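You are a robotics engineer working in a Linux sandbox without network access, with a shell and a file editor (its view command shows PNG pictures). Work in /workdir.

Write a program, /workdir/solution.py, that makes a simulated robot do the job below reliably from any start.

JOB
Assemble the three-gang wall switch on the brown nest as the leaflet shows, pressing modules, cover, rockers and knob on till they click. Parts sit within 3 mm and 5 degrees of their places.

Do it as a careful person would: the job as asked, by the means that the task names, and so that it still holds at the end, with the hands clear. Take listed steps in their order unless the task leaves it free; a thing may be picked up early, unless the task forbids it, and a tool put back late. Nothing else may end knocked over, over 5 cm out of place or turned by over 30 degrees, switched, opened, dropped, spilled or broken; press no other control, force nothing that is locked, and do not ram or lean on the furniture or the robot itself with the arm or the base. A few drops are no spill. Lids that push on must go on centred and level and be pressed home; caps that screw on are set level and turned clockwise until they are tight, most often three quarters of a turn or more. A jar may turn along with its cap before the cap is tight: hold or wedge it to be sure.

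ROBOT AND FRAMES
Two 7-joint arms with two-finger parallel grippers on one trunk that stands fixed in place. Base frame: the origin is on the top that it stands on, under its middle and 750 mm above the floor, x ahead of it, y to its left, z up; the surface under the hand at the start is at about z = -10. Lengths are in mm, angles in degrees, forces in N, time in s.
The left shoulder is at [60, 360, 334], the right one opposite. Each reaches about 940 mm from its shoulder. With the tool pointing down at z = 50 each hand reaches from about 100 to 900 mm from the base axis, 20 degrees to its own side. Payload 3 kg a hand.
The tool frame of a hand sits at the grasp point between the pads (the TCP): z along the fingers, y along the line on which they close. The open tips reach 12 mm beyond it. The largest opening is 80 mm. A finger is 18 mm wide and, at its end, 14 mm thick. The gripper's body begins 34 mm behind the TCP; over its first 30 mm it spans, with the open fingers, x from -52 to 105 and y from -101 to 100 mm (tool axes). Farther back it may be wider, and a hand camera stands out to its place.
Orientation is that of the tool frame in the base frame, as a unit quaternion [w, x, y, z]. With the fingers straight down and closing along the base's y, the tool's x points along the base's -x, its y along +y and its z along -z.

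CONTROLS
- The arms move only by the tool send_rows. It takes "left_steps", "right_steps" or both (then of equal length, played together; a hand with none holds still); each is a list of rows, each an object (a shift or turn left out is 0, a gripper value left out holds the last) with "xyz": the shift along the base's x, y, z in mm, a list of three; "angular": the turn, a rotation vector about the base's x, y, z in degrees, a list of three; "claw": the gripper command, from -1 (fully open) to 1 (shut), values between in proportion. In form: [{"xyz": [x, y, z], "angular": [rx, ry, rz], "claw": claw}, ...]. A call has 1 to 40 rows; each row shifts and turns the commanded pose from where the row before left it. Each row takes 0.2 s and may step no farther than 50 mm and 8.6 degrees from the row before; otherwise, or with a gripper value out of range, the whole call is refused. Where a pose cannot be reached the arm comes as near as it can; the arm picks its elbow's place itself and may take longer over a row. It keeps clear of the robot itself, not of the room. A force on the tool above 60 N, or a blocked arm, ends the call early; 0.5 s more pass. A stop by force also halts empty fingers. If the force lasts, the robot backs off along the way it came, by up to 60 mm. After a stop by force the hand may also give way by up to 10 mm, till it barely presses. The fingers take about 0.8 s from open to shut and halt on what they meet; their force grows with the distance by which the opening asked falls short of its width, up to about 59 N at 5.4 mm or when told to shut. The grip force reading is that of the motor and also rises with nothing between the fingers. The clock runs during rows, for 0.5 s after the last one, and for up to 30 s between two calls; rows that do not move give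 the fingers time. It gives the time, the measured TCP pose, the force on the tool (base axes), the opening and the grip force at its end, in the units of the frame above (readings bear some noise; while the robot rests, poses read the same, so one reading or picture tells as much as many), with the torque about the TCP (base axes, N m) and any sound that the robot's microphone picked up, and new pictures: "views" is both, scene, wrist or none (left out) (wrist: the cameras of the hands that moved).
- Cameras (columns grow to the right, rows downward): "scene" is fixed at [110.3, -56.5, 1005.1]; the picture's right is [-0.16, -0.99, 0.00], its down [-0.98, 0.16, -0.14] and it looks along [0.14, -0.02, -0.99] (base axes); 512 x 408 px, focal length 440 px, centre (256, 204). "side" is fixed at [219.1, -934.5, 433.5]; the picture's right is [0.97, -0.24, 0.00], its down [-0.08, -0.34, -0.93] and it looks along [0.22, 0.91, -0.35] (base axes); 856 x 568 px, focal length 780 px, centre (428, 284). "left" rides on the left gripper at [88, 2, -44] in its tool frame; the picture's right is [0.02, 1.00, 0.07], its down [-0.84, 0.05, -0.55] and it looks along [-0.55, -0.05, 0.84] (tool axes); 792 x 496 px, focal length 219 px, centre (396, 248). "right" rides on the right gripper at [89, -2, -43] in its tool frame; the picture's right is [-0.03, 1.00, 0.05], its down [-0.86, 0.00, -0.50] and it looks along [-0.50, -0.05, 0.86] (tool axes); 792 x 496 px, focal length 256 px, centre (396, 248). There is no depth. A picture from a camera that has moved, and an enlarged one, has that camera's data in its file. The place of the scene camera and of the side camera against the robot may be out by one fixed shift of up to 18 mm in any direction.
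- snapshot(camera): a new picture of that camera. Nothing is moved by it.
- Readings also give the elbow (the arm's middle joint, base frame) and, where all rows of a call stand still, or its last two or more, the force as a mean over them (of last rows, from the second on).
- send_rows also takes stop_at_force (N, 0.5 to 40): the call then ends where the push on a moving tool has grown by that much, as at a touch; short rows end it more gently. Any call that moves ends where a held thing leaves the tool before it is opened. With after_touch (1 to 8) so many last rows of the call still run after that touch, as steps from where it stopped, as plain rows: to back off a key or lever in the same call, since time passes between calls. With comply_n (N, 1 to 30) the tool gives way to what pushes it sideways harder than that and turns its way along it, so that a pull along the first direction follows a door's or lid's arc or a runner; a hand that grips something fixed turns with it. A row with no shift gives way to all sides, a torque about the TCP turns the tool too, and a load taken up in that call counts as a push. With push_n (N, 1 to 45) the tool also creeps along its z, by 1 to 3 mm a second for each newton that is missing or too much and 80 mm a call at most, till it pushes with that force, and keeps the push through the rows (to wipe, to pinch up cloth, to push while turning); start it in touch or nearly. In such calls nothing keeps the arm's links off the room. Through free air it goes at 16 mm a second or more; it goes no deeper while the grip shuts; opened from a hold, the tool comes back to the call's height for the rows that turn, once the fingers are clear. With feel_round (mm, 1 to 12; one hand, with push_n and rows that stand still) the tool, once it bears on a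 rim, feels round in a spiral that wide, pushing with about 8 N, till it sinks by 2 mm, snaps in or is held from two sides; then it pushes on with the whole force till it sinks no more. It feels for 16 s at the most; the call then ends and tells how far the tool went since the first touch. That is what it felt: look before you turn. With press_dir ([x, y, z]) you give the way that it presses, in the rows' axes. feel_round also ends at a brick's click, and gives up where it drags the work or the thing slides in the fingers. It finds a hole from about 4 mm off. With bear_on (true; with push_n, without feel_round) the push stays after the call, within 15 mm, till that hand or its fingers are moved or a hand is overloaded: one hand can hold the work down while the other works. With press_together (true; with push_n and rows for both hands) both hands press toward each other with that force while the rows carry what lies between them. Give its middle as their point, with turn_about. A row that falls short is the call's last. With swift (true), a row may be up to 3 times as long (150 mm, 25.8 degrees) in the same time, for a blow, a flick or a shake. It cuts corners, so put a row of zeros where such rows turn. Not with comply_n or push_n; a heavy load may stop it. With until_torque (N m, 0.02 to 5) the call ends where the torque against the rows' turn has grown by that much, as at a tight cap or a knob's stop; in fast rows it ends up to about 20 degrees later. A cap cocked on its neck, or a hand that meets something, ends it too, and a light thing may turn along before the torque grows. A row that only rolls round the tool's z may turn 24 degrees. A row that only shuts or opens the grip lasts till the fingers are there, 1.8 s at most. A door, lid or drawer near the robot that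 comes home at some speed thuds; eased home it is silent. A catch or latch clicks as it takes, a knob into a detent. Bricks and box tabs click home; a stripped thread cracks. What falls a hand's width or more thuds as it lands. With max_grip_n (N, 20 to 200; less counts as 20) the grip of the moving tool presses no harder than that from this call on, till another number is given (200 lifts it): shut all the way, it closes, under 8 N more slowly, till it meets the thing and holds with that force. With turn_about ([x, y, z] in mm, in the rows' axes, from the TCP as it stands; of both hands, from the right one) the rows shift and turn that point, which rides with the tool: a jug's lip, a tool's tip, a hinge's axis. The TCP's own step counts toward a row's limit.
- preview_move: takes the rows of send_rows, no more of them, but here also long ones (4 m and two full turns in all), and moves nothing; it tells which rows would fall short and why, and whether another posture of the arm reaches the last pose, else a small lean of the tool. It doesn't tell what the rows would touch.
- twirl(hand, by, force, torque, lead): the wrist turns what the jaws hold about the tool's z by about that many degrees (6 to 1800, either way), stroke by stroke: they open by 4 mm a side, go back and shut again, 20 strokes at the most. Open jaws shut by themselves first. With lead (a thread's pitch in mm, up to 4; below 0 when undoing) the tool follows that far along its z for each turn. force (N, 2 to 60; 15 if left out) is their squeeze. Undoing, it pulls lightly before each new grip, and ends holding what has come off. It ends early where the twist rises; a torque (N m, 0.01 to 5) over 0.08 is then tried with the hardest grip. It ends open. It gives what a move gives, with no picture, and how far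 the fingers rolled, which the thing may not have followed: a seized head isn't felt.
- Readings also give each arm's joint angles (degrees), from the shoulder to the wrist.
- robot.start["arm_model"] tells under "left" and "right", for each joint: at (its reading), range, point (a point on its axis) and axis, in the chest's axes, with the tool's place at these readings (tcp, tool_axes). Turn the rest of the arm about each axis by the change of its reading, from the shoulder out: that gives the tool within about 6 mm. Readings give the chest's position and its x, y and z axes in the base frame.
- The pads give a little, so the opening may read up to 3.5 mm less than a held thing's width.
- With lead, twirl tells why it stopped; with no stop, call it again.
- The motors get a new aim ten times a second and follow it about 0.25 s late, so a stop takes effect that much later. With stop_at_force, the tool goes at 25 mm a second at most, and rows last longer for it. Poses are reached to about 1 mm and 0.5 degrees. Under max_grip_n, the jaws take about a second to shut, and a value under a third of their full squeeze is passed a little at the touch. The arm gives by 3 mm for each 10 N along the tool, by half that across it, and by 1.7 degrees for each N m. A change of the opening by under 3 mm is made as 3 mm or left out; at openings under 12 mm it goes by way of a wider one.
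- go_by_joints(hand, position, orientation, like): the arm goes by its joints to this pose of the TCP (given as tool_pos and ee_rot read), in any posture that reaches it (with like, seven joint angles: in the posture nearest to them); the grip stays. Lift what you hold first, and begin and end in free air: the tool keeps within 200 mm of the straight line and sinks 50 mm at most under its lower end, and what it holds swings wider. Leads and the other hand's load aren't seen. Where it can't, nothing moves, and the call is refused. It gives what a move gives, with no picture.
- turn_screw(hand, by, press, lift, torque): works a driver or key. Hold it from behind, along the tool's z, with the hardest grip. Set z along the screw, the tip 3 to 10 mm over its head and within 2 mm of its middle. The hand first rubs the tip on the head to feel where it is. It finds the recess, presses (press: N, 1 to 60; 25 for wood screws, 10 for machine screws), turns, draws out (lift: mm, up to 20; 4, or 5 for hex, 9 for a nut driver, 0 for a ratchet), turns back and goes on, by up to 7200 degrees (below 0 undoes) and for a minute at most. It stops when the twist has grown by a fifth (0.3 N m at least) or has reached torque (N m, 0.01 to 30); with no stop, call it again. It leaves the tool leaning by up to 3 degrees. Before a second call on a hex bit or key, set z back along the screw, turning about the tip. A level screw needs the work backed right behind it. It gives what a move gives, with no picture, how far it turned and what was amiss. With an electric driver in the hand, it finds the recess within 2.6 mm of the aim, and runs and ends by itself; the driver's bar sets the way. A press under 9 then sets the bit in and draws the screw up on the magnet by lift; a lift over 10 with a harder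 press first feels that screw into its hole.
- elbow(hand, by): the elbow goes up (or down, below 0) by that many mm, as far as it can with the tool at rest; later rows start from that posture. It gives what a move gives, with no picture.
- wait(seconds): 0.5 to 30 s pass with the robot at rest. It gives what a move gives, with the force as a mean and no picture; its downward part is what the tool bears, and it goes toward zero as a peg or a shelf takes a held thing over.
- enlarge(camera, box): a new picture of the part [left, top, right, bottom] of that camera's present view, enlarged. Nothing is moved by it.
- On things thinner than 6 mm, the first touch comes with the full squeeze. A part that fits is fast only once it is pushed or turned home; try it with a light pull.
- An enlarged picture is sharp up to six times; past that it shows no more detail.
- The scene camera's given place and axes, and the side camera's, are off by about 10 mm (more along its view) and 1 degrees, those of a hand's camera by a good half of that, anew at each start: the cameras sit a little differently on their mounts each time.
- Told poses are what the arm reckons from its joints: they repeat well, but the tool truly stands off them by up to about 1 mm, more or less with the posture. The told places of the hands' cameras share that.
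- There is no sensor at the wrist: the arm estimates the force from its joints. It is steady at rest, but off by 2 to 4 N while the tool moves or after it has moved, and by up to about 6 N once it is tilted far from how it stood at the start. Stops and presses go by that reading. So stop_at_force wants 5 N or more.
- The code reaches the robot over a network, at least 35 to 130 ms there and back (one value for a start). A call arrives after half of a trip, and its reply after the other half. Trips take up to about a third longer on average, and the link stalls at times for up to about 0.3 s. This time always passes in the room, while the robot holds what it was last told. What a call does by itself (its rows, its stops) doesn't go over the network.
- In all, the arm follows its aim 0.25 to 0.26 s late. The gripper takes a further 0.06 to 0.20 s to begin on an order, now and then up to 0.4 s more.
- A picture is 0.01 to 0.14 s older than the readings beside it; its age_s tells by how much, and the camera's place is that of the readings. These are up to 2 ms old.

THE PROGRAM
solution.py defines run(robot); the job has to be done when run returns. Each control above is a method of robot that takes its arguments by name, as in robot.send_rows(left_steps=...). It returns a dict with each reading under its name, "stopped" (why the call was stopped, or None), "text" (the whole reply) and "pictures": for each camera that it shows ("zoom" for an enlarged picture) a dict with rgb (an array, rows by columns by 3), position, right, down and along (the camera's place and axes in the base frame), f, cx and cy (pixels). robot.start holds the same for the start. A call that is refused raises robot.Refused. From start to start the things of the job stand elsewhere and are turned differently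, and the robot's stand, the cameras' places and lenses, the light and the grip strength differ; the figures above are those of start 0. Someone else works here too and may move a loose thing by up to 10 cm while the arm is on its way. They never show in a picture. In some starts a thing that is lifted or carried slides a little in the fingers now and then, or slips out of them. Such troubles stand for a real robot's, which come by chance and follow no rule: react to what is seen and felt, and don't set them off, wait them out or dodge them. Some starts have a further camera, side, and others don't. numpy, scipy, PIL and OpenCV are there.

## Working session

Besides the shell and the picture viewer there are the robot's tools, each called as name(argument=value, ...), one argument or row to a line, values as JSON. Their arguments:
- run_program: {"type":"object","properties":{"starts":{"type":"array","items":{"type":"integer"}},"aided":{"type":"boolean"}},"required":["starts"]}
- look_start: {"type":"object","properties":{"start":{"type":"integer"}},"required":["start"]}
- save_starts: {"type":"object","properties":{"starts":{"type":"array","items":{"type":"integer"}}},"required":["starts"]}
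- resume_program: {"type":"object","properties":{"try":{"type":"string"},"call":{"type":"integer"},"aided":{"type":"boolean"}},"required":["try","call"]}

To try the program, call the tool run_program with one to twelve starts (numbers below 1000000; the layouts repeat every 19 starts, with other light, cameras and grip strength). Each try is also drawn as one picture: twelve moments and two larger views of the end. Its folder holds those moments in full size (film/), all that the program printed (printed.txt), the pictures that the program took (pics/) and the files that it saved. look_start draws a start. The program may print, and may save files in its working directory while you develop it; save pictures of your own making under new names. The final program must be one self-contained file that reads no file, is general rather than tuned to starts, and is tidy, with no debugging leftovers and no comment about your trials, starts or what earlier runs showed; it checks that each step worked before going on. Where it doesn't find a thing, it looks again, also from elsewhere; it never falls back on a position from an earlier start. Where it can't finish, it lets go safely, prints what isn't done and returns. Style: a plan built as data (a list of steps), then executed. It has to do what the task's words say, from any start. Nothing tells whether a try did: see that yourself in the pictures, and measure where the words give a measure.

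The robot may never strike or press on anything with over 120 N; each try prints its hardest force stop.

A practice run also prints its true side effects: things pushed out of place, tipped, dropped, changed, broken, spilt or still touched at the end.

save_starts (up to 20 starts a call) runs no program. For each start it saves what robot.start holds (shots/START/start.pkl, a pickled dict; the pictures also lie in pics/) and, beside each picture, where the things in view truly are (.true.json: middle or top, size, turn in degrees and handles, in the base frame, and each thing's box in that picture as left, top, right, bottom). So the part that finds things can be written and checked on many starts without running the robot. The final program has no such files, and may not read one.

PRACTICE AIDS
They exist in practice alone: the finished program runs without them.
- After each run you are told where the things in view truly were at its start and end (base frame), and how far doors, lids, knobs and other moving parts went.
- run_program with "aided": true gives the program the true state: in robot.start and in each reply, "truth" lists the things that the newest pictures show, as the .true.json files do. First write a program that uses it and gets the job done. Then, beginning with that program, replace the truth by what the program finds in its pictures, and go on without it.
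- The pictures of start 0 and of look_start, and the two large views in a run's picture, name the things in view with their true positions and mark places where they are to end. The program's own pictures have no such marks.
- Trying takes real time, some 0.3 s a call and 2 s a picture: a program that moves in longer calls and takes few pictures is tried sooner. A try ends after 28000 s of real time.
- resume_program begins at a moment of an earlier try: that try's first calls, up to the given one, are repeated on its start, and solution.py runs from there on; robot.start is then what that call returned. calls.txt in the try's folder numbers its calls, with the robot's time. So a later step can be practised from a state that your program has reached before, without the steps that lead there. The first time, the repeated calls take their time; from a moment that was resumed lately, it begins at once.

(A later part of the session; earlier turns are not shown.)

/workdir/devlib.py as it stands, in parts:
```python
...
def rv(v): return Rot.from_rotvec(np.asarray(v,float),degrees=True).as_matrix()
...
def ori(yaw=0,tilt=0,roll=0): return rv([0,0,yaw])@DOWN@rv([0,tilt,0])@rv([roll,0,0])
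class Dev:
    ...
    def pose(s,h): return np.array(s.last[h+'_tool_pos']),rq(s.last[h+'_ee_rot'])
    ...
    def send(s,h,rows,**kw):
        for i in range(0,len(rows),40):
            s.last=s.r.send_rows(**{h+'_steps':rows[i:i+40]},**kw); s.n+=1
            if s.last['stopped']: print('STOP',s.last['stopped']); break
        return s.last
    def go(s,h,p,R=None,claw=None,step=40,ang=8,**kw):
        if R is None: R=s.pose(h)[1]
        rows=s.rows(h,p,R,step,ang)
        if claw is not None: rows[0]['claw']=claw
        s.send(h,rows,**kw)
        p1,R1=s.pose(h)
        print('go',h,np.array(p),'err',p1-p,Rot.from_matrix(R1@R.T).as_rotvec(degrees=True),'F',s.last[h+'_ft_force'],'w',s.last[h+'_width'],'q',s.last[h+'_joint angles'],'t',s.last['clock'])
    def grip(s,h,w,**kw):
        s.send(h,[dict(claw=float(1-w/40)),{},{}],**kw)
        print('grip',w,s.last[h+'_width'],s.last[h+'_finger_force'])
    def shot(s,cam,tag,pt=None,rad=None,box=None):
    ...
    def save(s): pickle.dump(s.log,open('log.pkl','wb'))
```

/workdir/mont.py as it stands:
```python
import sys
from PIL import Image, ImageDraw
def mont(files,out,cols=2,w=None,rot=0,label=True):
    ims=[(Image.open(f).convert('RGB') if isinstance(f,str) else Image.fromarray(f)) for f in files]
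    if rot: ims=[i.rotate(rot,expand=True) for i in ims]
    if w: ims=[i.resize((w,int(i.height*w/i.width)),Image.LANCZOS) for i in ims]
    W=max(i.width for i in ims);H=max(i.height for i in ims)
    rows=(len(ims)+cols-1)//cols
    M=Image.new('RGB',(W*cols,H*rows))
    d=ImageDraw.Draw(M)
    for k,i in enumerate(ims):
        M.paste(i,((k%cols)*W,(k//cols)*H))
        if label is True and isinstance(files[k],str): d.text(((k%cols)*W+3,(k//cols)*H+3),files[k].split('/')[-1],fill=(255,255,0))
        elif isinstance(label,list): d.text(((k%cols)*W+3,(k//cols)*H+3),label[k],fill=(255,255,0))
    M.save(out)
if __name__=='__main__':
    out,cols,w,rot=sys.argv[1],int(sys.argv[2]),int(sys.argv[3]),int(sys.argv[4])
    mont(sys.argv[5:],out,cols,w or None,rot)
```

View /workdir/v/a.png

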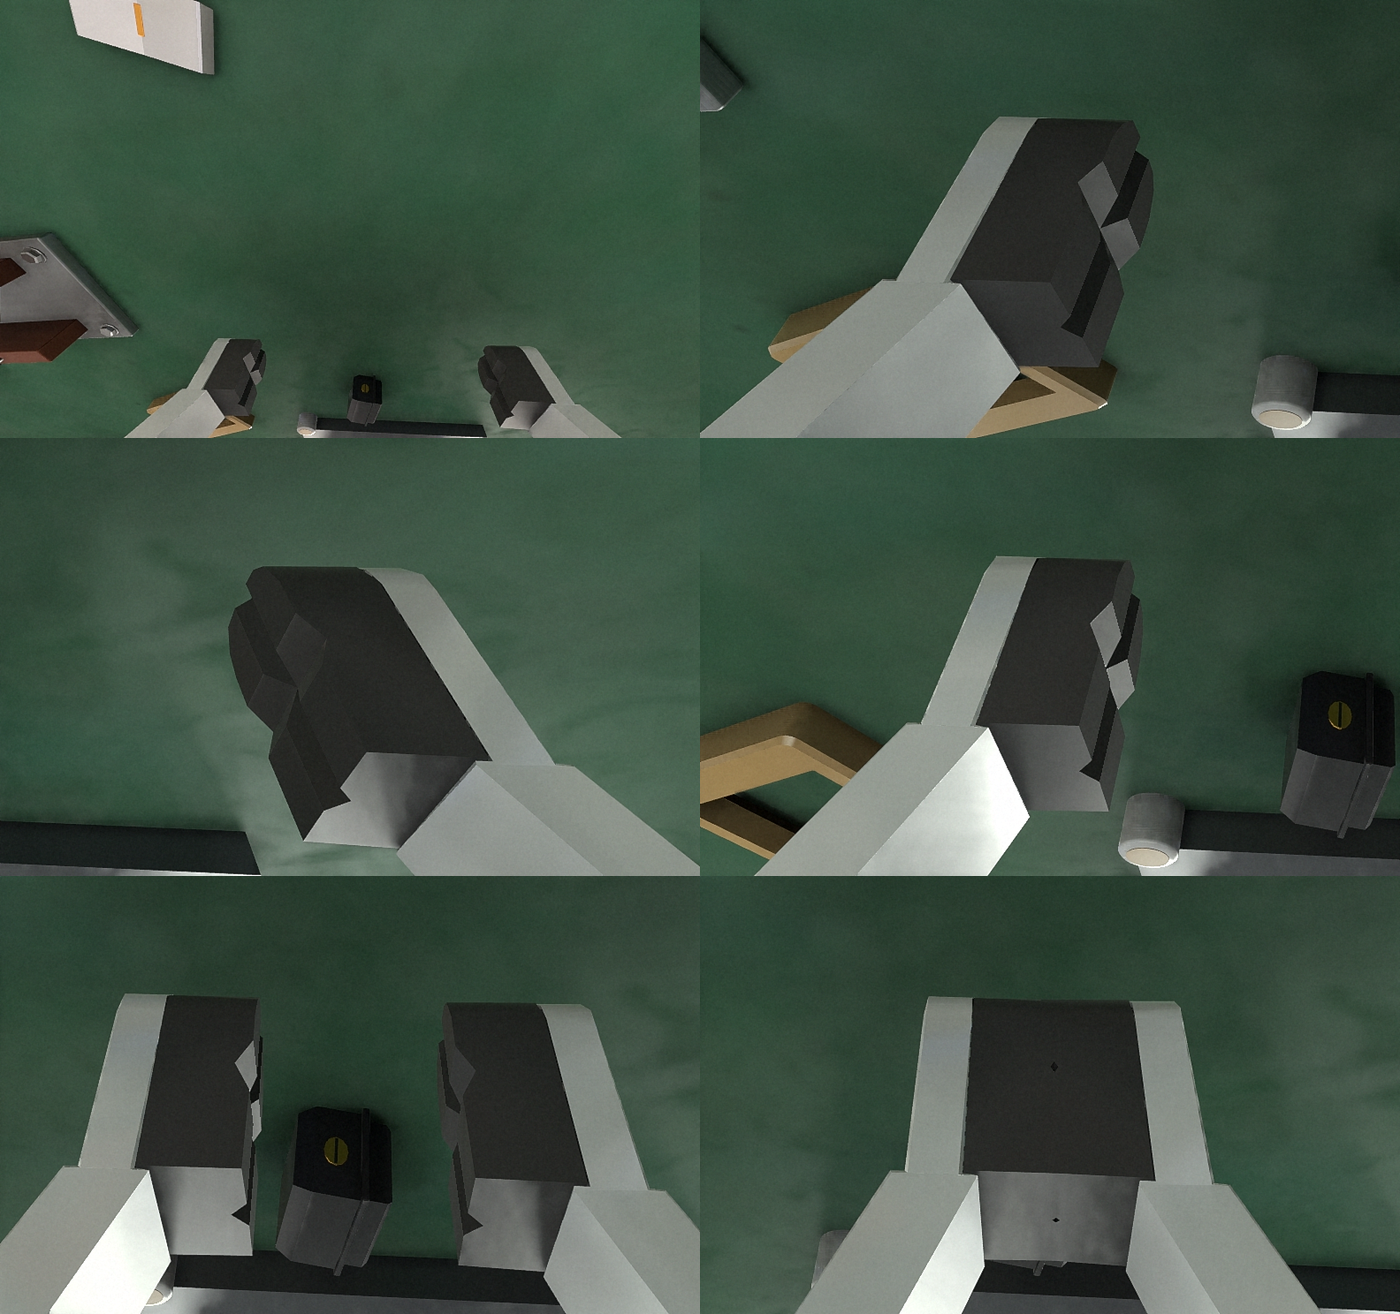

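View /workdir/v/b.png

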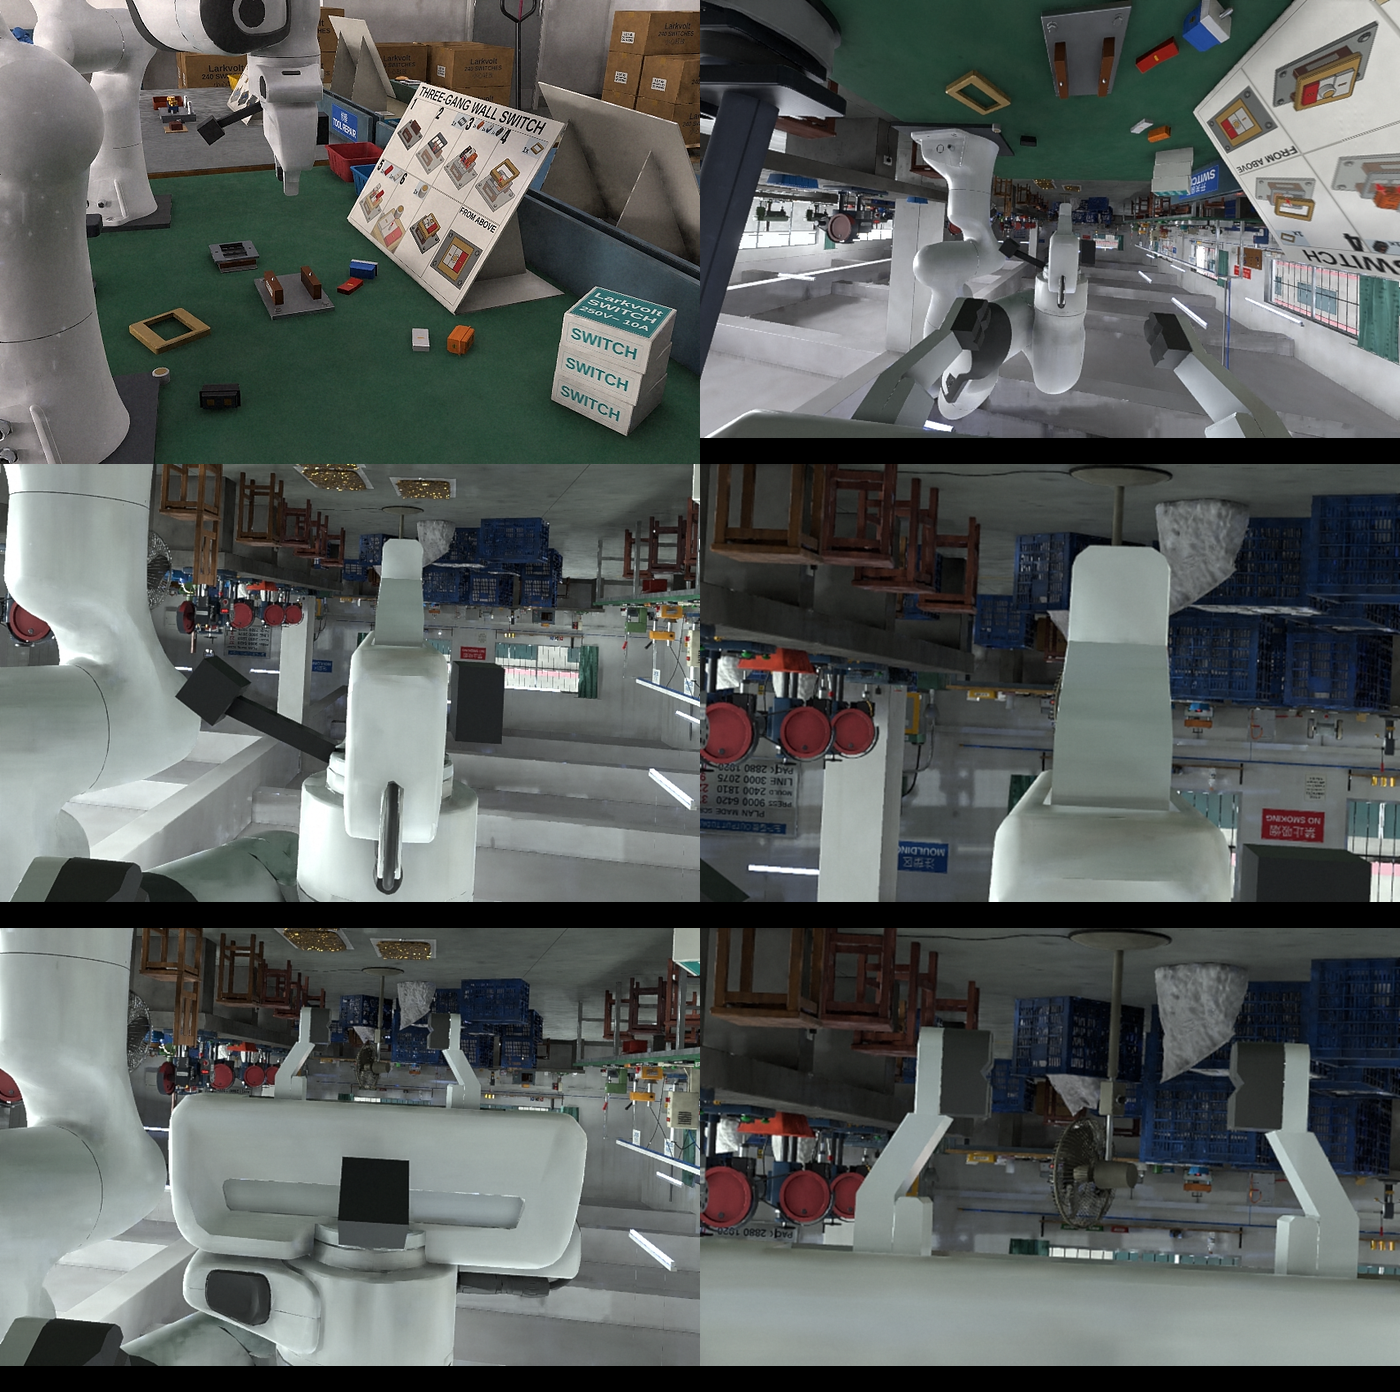

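```bash
cd /workdir && cat > exp2.py <<'EOF'
SH=dict(left=np.array([60,360]),right=np.array([60,-360]))
def run(robot):
    d=Dev(robot)
    T={t['name']:t for t in robot.start['truth']}
    def go(h,p,R):
        d.go(h,p,R); d.send(h,[{},{}])
    for h in('left','right'):
        p,R=d.pose(h); go(h,[p[0]-30,p[1],390],R)
    zt=T['cover frame']['foot_top_z'][0]
    park=dict(left=([250,620,380],ori(45)),right=([250,-620,380],ori(-45)))
    g=np.array(T['grid frame']['centre']); lf=np.array(T['switch leaflet']['centre'])
    T['nest']=dict(centre=[g[0]+68,g[1]-170,zt+15])
    go('right',*park['right'])
    for h,sg in(('left',1),('right',-1)):
        go(h,[300,sg*110-60,360],ori(0,55))
        p,R=d.pose(h)
        d.shot(h,'calfull')
        for w in(80,30):
            d.grip(h,w)
            for s_ in((-1,1) if w>40 else (0,)):
                d.shot(h,f'cal',p+R@[0,s_*(w/2+10),-3],20 if s_ else 24)
        d.grip(h,80)
        go(h,[340,sg*130-60,380],ori(0,28))
        d.shot(h,'survey')
        d.shot(h,'leaflet',lf-[40,0,40],140)
        for n,t in T.items():
            if 'bin' in n or 'boxed' in n or 'leaflet' in n: continue
            if (t['centre'][1]>-60)==(h=='left'): d.shot(h,'far:'+n,t['centre'],85 if n=='nest' else 65)
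        for n,t in T.items():
            if 'bin' in n or 'boxed' in n or 'leaflet' in n: continue
            c=np.array(t['centre'],float)
            hh='right' if np.linalg.norm(c[:2]-SH['right'])>300 and c[1]<30 else 'left'
            if hh!=h and n!='nest': continue
            big=n in('nest','grid frame','cover frame')
            for yaw,z in((-65,110),(0,75),(65,110)):
                q=np.array([min(c[0],lf[0]-200),c[1],zt+z]); q[0]=max(q[0],290)
                if h=='left': q[1]=max(q[1],-280)
                go(h,q,ori(yaw))
                try: d.shot(h,'near:'+n,c,(85 if n=='nest' else 62) if big else 30)
                except robot.Refused as e: print(e)
        p,R=d.pose(h); go(h,[p[0],p[1],300],ori(0))
        go(h,[400,sg*330,380],ori(0))
        go(h,*park[h])
    pickle.dump(T,open('truth.pkl','wb'))
    d.save()
EOF
sed -i "s/^        print('go',h/        if 0: print('go',h/; s/^        print('grip'/        if 0: print('grip'/" devlib.py
cat devlib.py exp2.py > solution.py; df -h /workdir | tail -1; head -c 700 runs/003_start0/printed.txt
```

```text
/dev/vda        252G  1.6G   80G   2% /
{'stopped': None, 'text': 'right hand would fall short: row 1 (row 1: joint 4 at its end (1 is at the shoulder); short by 200.0 mm and 0.0 degrees; no clear posture reaches the last pose from here)', 'right hand would fall short': 'row 1 (row 1: joint 4 at its end (1 is at the shoulder); short by 200.0 mm and 0.0 degrees; no clear posture reaches the last pose from here)', 'pictures': {}}
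go left [400 330 340] err [ 0.  -0.4 -0.5] [-0.23 -0.23  0.  ] F [0.1, -0.8, 0.2] w 80.0 q [37.1, -43.4, -28.6, 152.3, -20.6, 68.5, 23.2] t 2.0
clock: 2.0
left_tool_pos: [400.0, 329.6, 339.5]
left_ee_rot: [0.002, 0.0, 1.0, -0.002]
left_ft_force: [0.1, -0.8, 0.2]
left_torque: [0.1, -0.19, -0.14]
left_width: 
```

run_program(
  starts=[0,4,15,10],
  aided=true,
)

```text
start 0: the program ran to its end; ended at 166 s after 143 calls; force stops 0; side effects: none; picture: runs/005_start0/film.png
truly, at the start (base frame, mm): grid frame middle [268.0, 83.0, 5.0], turned -84.0 degrees; light switch module middle [226.0, -328.0, 0.0], turned 81.0 degrees; dimmer module middle [471.0, -25.0, 1.0], turned -121.0 degrees; heater switch module middle [538.0, -270.0, 0.0], turned 139.0 degrees; cover frame middle [167.0, -153.0, -5.0], turned 119.0 degrees; white rocker middle [490.0, -249.0, -5.0], turned -18.0 degrees; red rocker middle [437.0, -72.0, -5.0], turned -44.0 degrees; dimmer knob middle [159.0, -267.0, -3.0], turned 29.0 degrees; boxed wall switch middle [651.0, -420.0, 88.0], turned -54.0 degrees; switch leaflet middle [629.0, 34.0, 125.0], turned -82.0 degrees; boxed wall switch middle [653.0, -419.0, 49.0], turned -57.0 degrees; boxed wall switch middle [654.0, -418.0, 10.0], turned -60.0 degrees; switch bench bin middle [625.0, 350.0, 20.0], turned -83.0 degrees
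truly, at the end (base frame, mm): grid frame middle [268.0, 83.0, 5.0], turned -84.0 degrees; light switch module middle [226.0, -328.0, 0.0], turned 81.0 degrees; dimmer module middle [471.0, -25.0, 1.0], turned -121.0 degrees; heater switch module middle [538.0, -270.0, 0.0], turned 139.0 degrees; cover frame middle [167.0, -153.0, -5.0], turned 119.0 degrees; white rocker middle [490.0, -249.0, -5.0], turned -18.0 degrees; red rocker middle [437.0, -72.0, -5.0], turned -44.0 degrees; dimmer knob middle [159.0, -267.0, -3.0], turned 29.0 degrees

start 4: the program ran to its end; ended at 179 s after 143 calls; force stops 0; side effects: none; picture: runs/005_start4/film.png
truly, at the start (base frame, mm): grid frame middle [267.0, 53.0, 14.0], turned -85.0 degrees; light switch module middle [86.0, -87.0, 10.0], turned -115.0 degrees; dimmer module middle [365.0, -9.0, 10.0], turned 1.0 degrees; heater switch module middle [379.0, -259.0, 10.0], turned 87.0 degrees; cover frame middle [387.0, 90.0, 4.0], turned 50.0 degrees; white rocker middle [434.0, -110.0, 4.0], turned -143.0 degrees; red rocker middle [178.0, -157.0, 4.0], turned 137.0 degrees; dimmer knob middle [299.0, -391.0, 6.0], turned 168.0 degrees; switch leaflet middle [629.0, -59.0, 132.0], turned -90.0 degrees; switch bench bin middle [561.0, 278.0, 29.0], turned -140.0 degrees; boxed wall switch middle [701.0, -418.0, 90.0], turned -140.0 degrees; boxed wall switch middle [702.0, -420.0, 54.0], turned -143.0 degrees; boxed wall switch middle [703.0, -422.0, 17.0], turned -146.0 degrees
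truly, at the end (base frame, mm): grid frame middle [267.0, 53.0, 14.0], turned -85.0 degrees; light switch module middle [86.0, -87.0, 10.0], turned -115.0 degrees; dimmer module middle [365.0, -9.0, 10.0], turned 1.0 degrees; heater switch module middle [379.0, -259.0, 10.0], turned 87.0 degrees; cover frame middle [387.0, 90.0, 4.0], turned 50.0 degrees; white rocker middle [434.0, -110.0, 4.0], turned -143.0 degrees; red rocker middle [178.0, -157.0, 4.0], turned 137.0 degrees; dimmer knob middle [299.0, -391.0, 6.0], turned 168.0 degrees
-4947 is not a number from 0 to 496

start 15: the program ran to its end; ended at 170 s after 143 calls; force stops 0; side effects: none; picture: runs/005_start15/film.png
truly, at the start (base frame, mm): grid frame middle [192.0, 179.0, 6.0], turned -96.0 degrees; light switch module middle [156.0, -11.0, 3.0], turned -109.0 degrees; dimmer module middle [276.0, -81.0, 3.0], turned 109.0 degrees; heater switch module middle [239.0, -140.0, 3.0], turned 80.0 degrees; cover frame middle [354.0, 229.0, -3.0], turned 107.0 degrees; white rocker middle [386.0, 23.0, -4.0], turned 161.0 degrees; red rocker middle [371.0, -157.0, -4.0], turned -2.0 degrees; dimmer knob middle [280.0, -297.0, -1.0], turned 21.0 degrees; switch leaflet middle [545.0, 74.0, 133.0], turned -87.0 degrees; switch bench bin middle [577.0, 430.0, 22.0], turned -73.0 degrees; boxed wall switch middle [604.0, -372.0, 88.0], turned -121.0 degrees; boxed wall switch middle [606.0, -373.0, 49.0], turned -124.0 degrees; boxed wall switch middle [608.0, -374.0, 11.0], turned -127.0 degrees; switch bench bin middle [535.0, 645.0, 22.0], turned -79.0 degrees; strip leaflet middle [867.0, 80.0, 133.0], turned 100.0 degrees
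truly, at the end (base frame, mm): grid frame middle [192.0, 179.0, 6.0], turned -96.0 degrees; light switch module middle [156.0, -11.0, 3.0], turned -109.0 degrees; dimmer module middle [276.0, -81.0, 3.0], turned 109.0 degrees; heater switch module middle [239.0, -140.0, 3.0], turned 80.0 degrees; cover frame middle [354.0, 229.0, -3.0], turned 107.0 degrees; white rocker middle [386.0, 23.0, -4.0], turned 161.0 degrees; red rocker middle [371.0, -157.0, -4.0], turned -2.0 degrees; dimmer knob middle [280.0, -297.0, -1.0], turned 21.0 degrees
-67 is not a number from 0 to 496

start 10: the program ran to its end; ended at 163 s after 143 calls; force stops 0; side effects: none; picture: runs/005_start10/film.png
truly, at the start (base frame, mm): grid frame middle [261.0, 87.0, 8.0], turned -92.0 degrees; heater switch module middle [406.0, -258.0, 4.0], turned -28.0 degrees; dimmer module middle [288.0, -179.0, 4.0], turned 41.0 degrees; light switch module middle [241.0, -71.0, 4.0], turned 96.0 degrees; cover frame middle [168.0, 20.0, -1.0], turned -130.0 degrees; white rocker middle [366.0, -421.0, -2.0], turned 62.0 degrees; red rocker middle [290.0, -350.0, -2.0], turned -8.0 degrees; dimmer knob middle [121.0, -151.0, 0.0], turned -142.0 degrees; switch leaflet middle [568.0, -142.0, 132.0], turned -96.0 degrees; boxed wall switch middle [642.0, -512.0, 90.0], turned -148.0 degrees; boxed wall switch middle [643.0, -514.0, 51.0], turned -151.0 degrees; boxed wall switch middle [644.0, -515.0, 13.0], turned -154.0 degrees
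truly, at the end (base frame, mm): grid frame middle [261.0, 87.0, 8.0], turned -92.0 degrees; heater switch module middle [406.0, -258.0, 4.0], turned -28.0 degrees; dimmer module middle [288.0, -179.0, 4.0], turned 41.0 degrees; light switch module middle [241.0, -71.0, 4.0], turned 96.0 degrees; cover frame middle [168.0, 20.0, -1.0], turned -130.0 degrees; white rocker middle [366.0, -421.0, -2.0], turned 62.0 degrees; red rocker middle [290.0, -350.0, -2.0], turned -8.0 degrees; dimmer knob middle [121.0, -151.0, 0.0], turned -142.0 degrees
-253 is not a number from 0 to 496
```

```bash
cd /workdir && python3 - <<'EOF'
import pickle
from mont import mont
ims=[];lab=[]
for s in (0,4,15,10):
    L=pickle.load(open(f'runs/005_start{s}/log.pkl','rb'))
    if s==0: print([(i,l['cam'][0],l['tag']) for i,l in enumerate(L)])
    for t in('calfull','survey','leaflet'):
        ims.append([l for l in L if l['tag']==t][1]['pic']['rgb'][::-1,::-1])
mont(ims,'v/a.png',3,520)
L=pickle.load(open(f'runs/005_start15/log.pkl','rb'))
I=[i for i,l in enumerate(L) if l['tag'].startswith('near')][:24]
mont([L[i]['pic']['rgb'][::-1,::-1][:,130:662] for i in I],'v/b.png',6,266,label=[str(i) for i in I])
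EOF
```

```text
[(0, 'l', 'calfull'), (1, 'l', 'cal'), (2, 'l', 'cal'), (3, 'l', 'cal'), (4, 'l', 'survey'), (5, 'l', 'leaflet'), (6, 'l', 'far:grid frame'), (7, 'l', 'far:dimmer module'), (8, 'l', 'near:grid frame'), (9, 'l', 'near:grid frame'), (10, 'l', 'near:grid frame'), (11, 'l', 'near:light switch module'), (12, 'l', 'near:light switch module'), (13, 'l', 'near:light switch module'), (14, 'l', 'near:cover frame'), (15, 'l', 'near:cover frame'), (16, 'l', 'near:cover frame'), (17, 'l', 'near:dimmer knob'), (18, 'l', 'near:dimmer knob'), (19, 'l', 'near:dimmer knob'), (20, 'l', 'near:nest'), (21, 'l', 'near:nest'), (22, 'l', 'near:nest'), (23, 'r', 'calfull'), (24, 'r', 'cal'), (25, 'r', 'cal'), (26, 'r', 'cal'), (27, 'r', 'survey'), (28, 'r', 'leaflet'), (29, 'r', 'far:light switch module'), (30, 'r', 'far:heater switch module'), (31, 'r', 'far:cover frame'), (32, 'r', 'far:white rocker'), (33, 'r', 'far:red rocker'), (34, 'r', 'far:dimmer knob'), (35, 'r', 'far:nest'), (36, 'r', 'near:dimmer module'), (37, 'r', 'near:dimmer module'), (38, 'r', 'near:dimmer module'), (39, 'r', 'near:heater switch module'), (40, 'r', 'near:heater switch module'), (41, 'r', 'near:heater switch module'), (42, 'r', 'near:white rocker'), (43, 'r', 'near:white rocker'), (44, 'r', 'near:white rocker'), (45, 'r', 'near:red rocker'), (46, 'r', 'near:red rocker'), (47, 'r', 'near:red rocker'), (48, 'r', 'near:nest'), (49, 'r', 'near:nest'), (50, 'r', 'near:nest')]
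```

View /workdir/v/a.png

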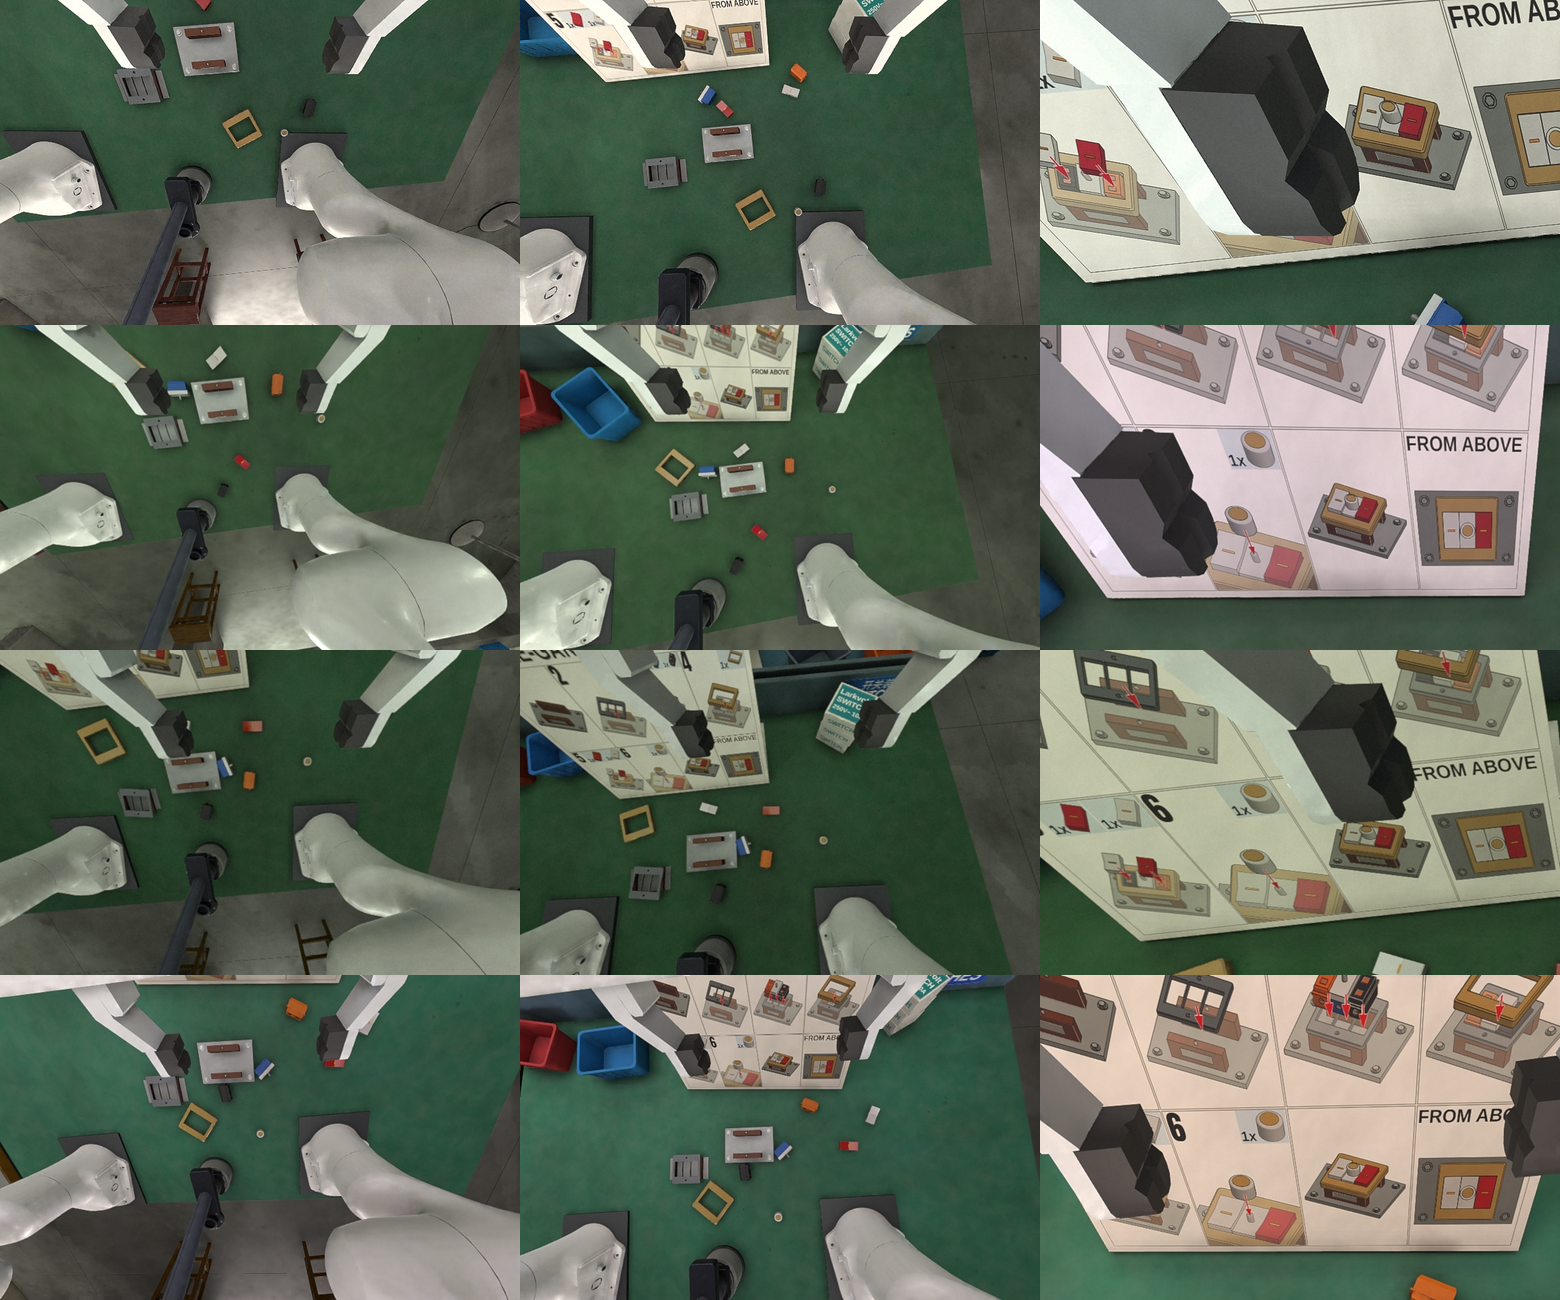

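View /workdir/v/b.png

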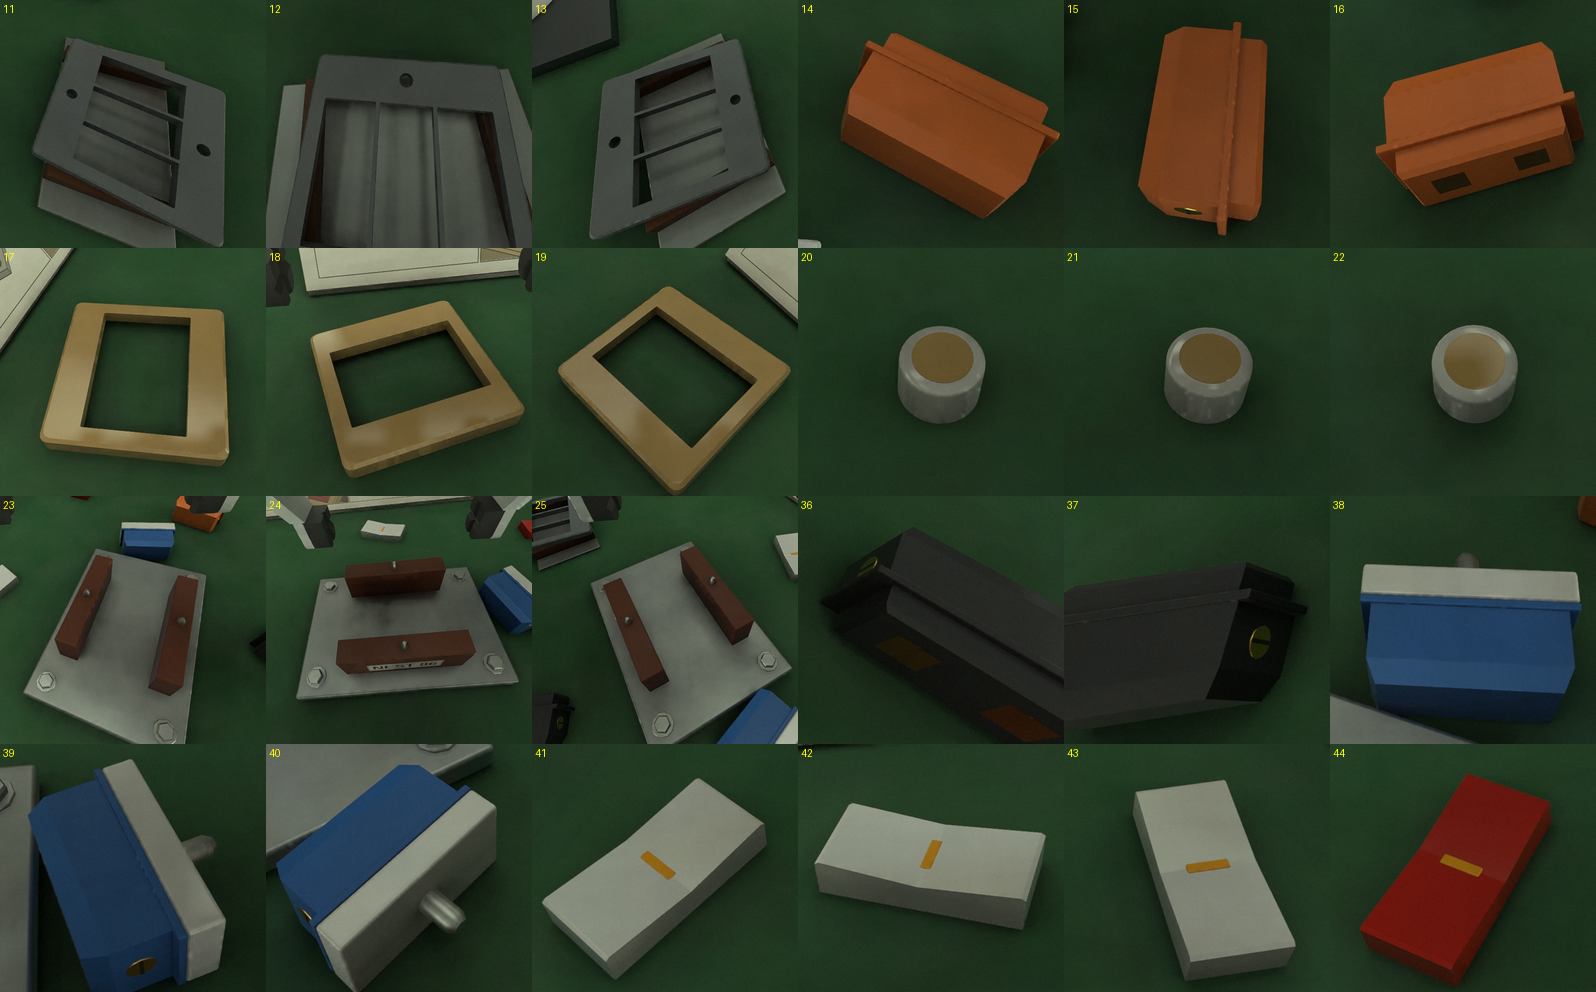

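```bash
cd /workdir && cat > exp3.py <<'EOF'
def run(robot):
    d=Dev(robot)
    T={t['name']:t for t in robot.start['truth']}
    def go(h,p,R):
        d.go(h,p,R); d.send(h,[{},{}])
    for h in('left','right'):
        p,R=d.pose(h); go(h,[p[0]-30,p[1],390],R)
    lf=np.array(T['switch leaflet']['centre']); yaw=T['switch leaflet']['yaw']+90; sz=T['switch leaflet']['size']
    go('left',[420,330,380],ori(0)); go('left',[250,620,380],ori(45))
    h='right'
    go(h,[400,-560,390],ori(0))
    F=rv([0,0,yaw])
    go(h,[340,-190,380],ori(0,55))
    p,R=d.pose(h)
    d.shot(h,'calfull')
    for w in(80,30):
        d.grip(h,w)
        for s_ in((-1,1) if w>40 else (0,)):
            d.shot(h,f'cal',p+R@[0,s_*(w/2+10),-3],20 if s_ else 24)
    d.grip(h,80)
    go(h,[380,60,380],ori(0,28)); d.shot(h,'survey')
    go(h,[380,-200,380],ori(0,28)); d.shot(h,'survey')
    go(h,[380,-460,380],ori(0,28)); d.shot(h,'survey')
    q=lf+F@[-90,0,0]; q[2]=345
    go(h,q,ori(yaw,-10))
    d.shot(h,'leafletfull')
    d.shot(h,'leaflet',lf,185)
    d.shot(h,'p3',lf+F@[sz[1]*.15,-sz[0]/8,sz[2]*.15],50)
    d.shot(h,'p8',lf+F@[-sz[1]*.29,-sz[0]*3/8,-sz[2]*.29],50)
    pickle.dump(T,open('truth.pkl','wb'))
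    d.save()
EOF
cat devlib.py exp3.py > solution.py
```

```text
(no output)
```

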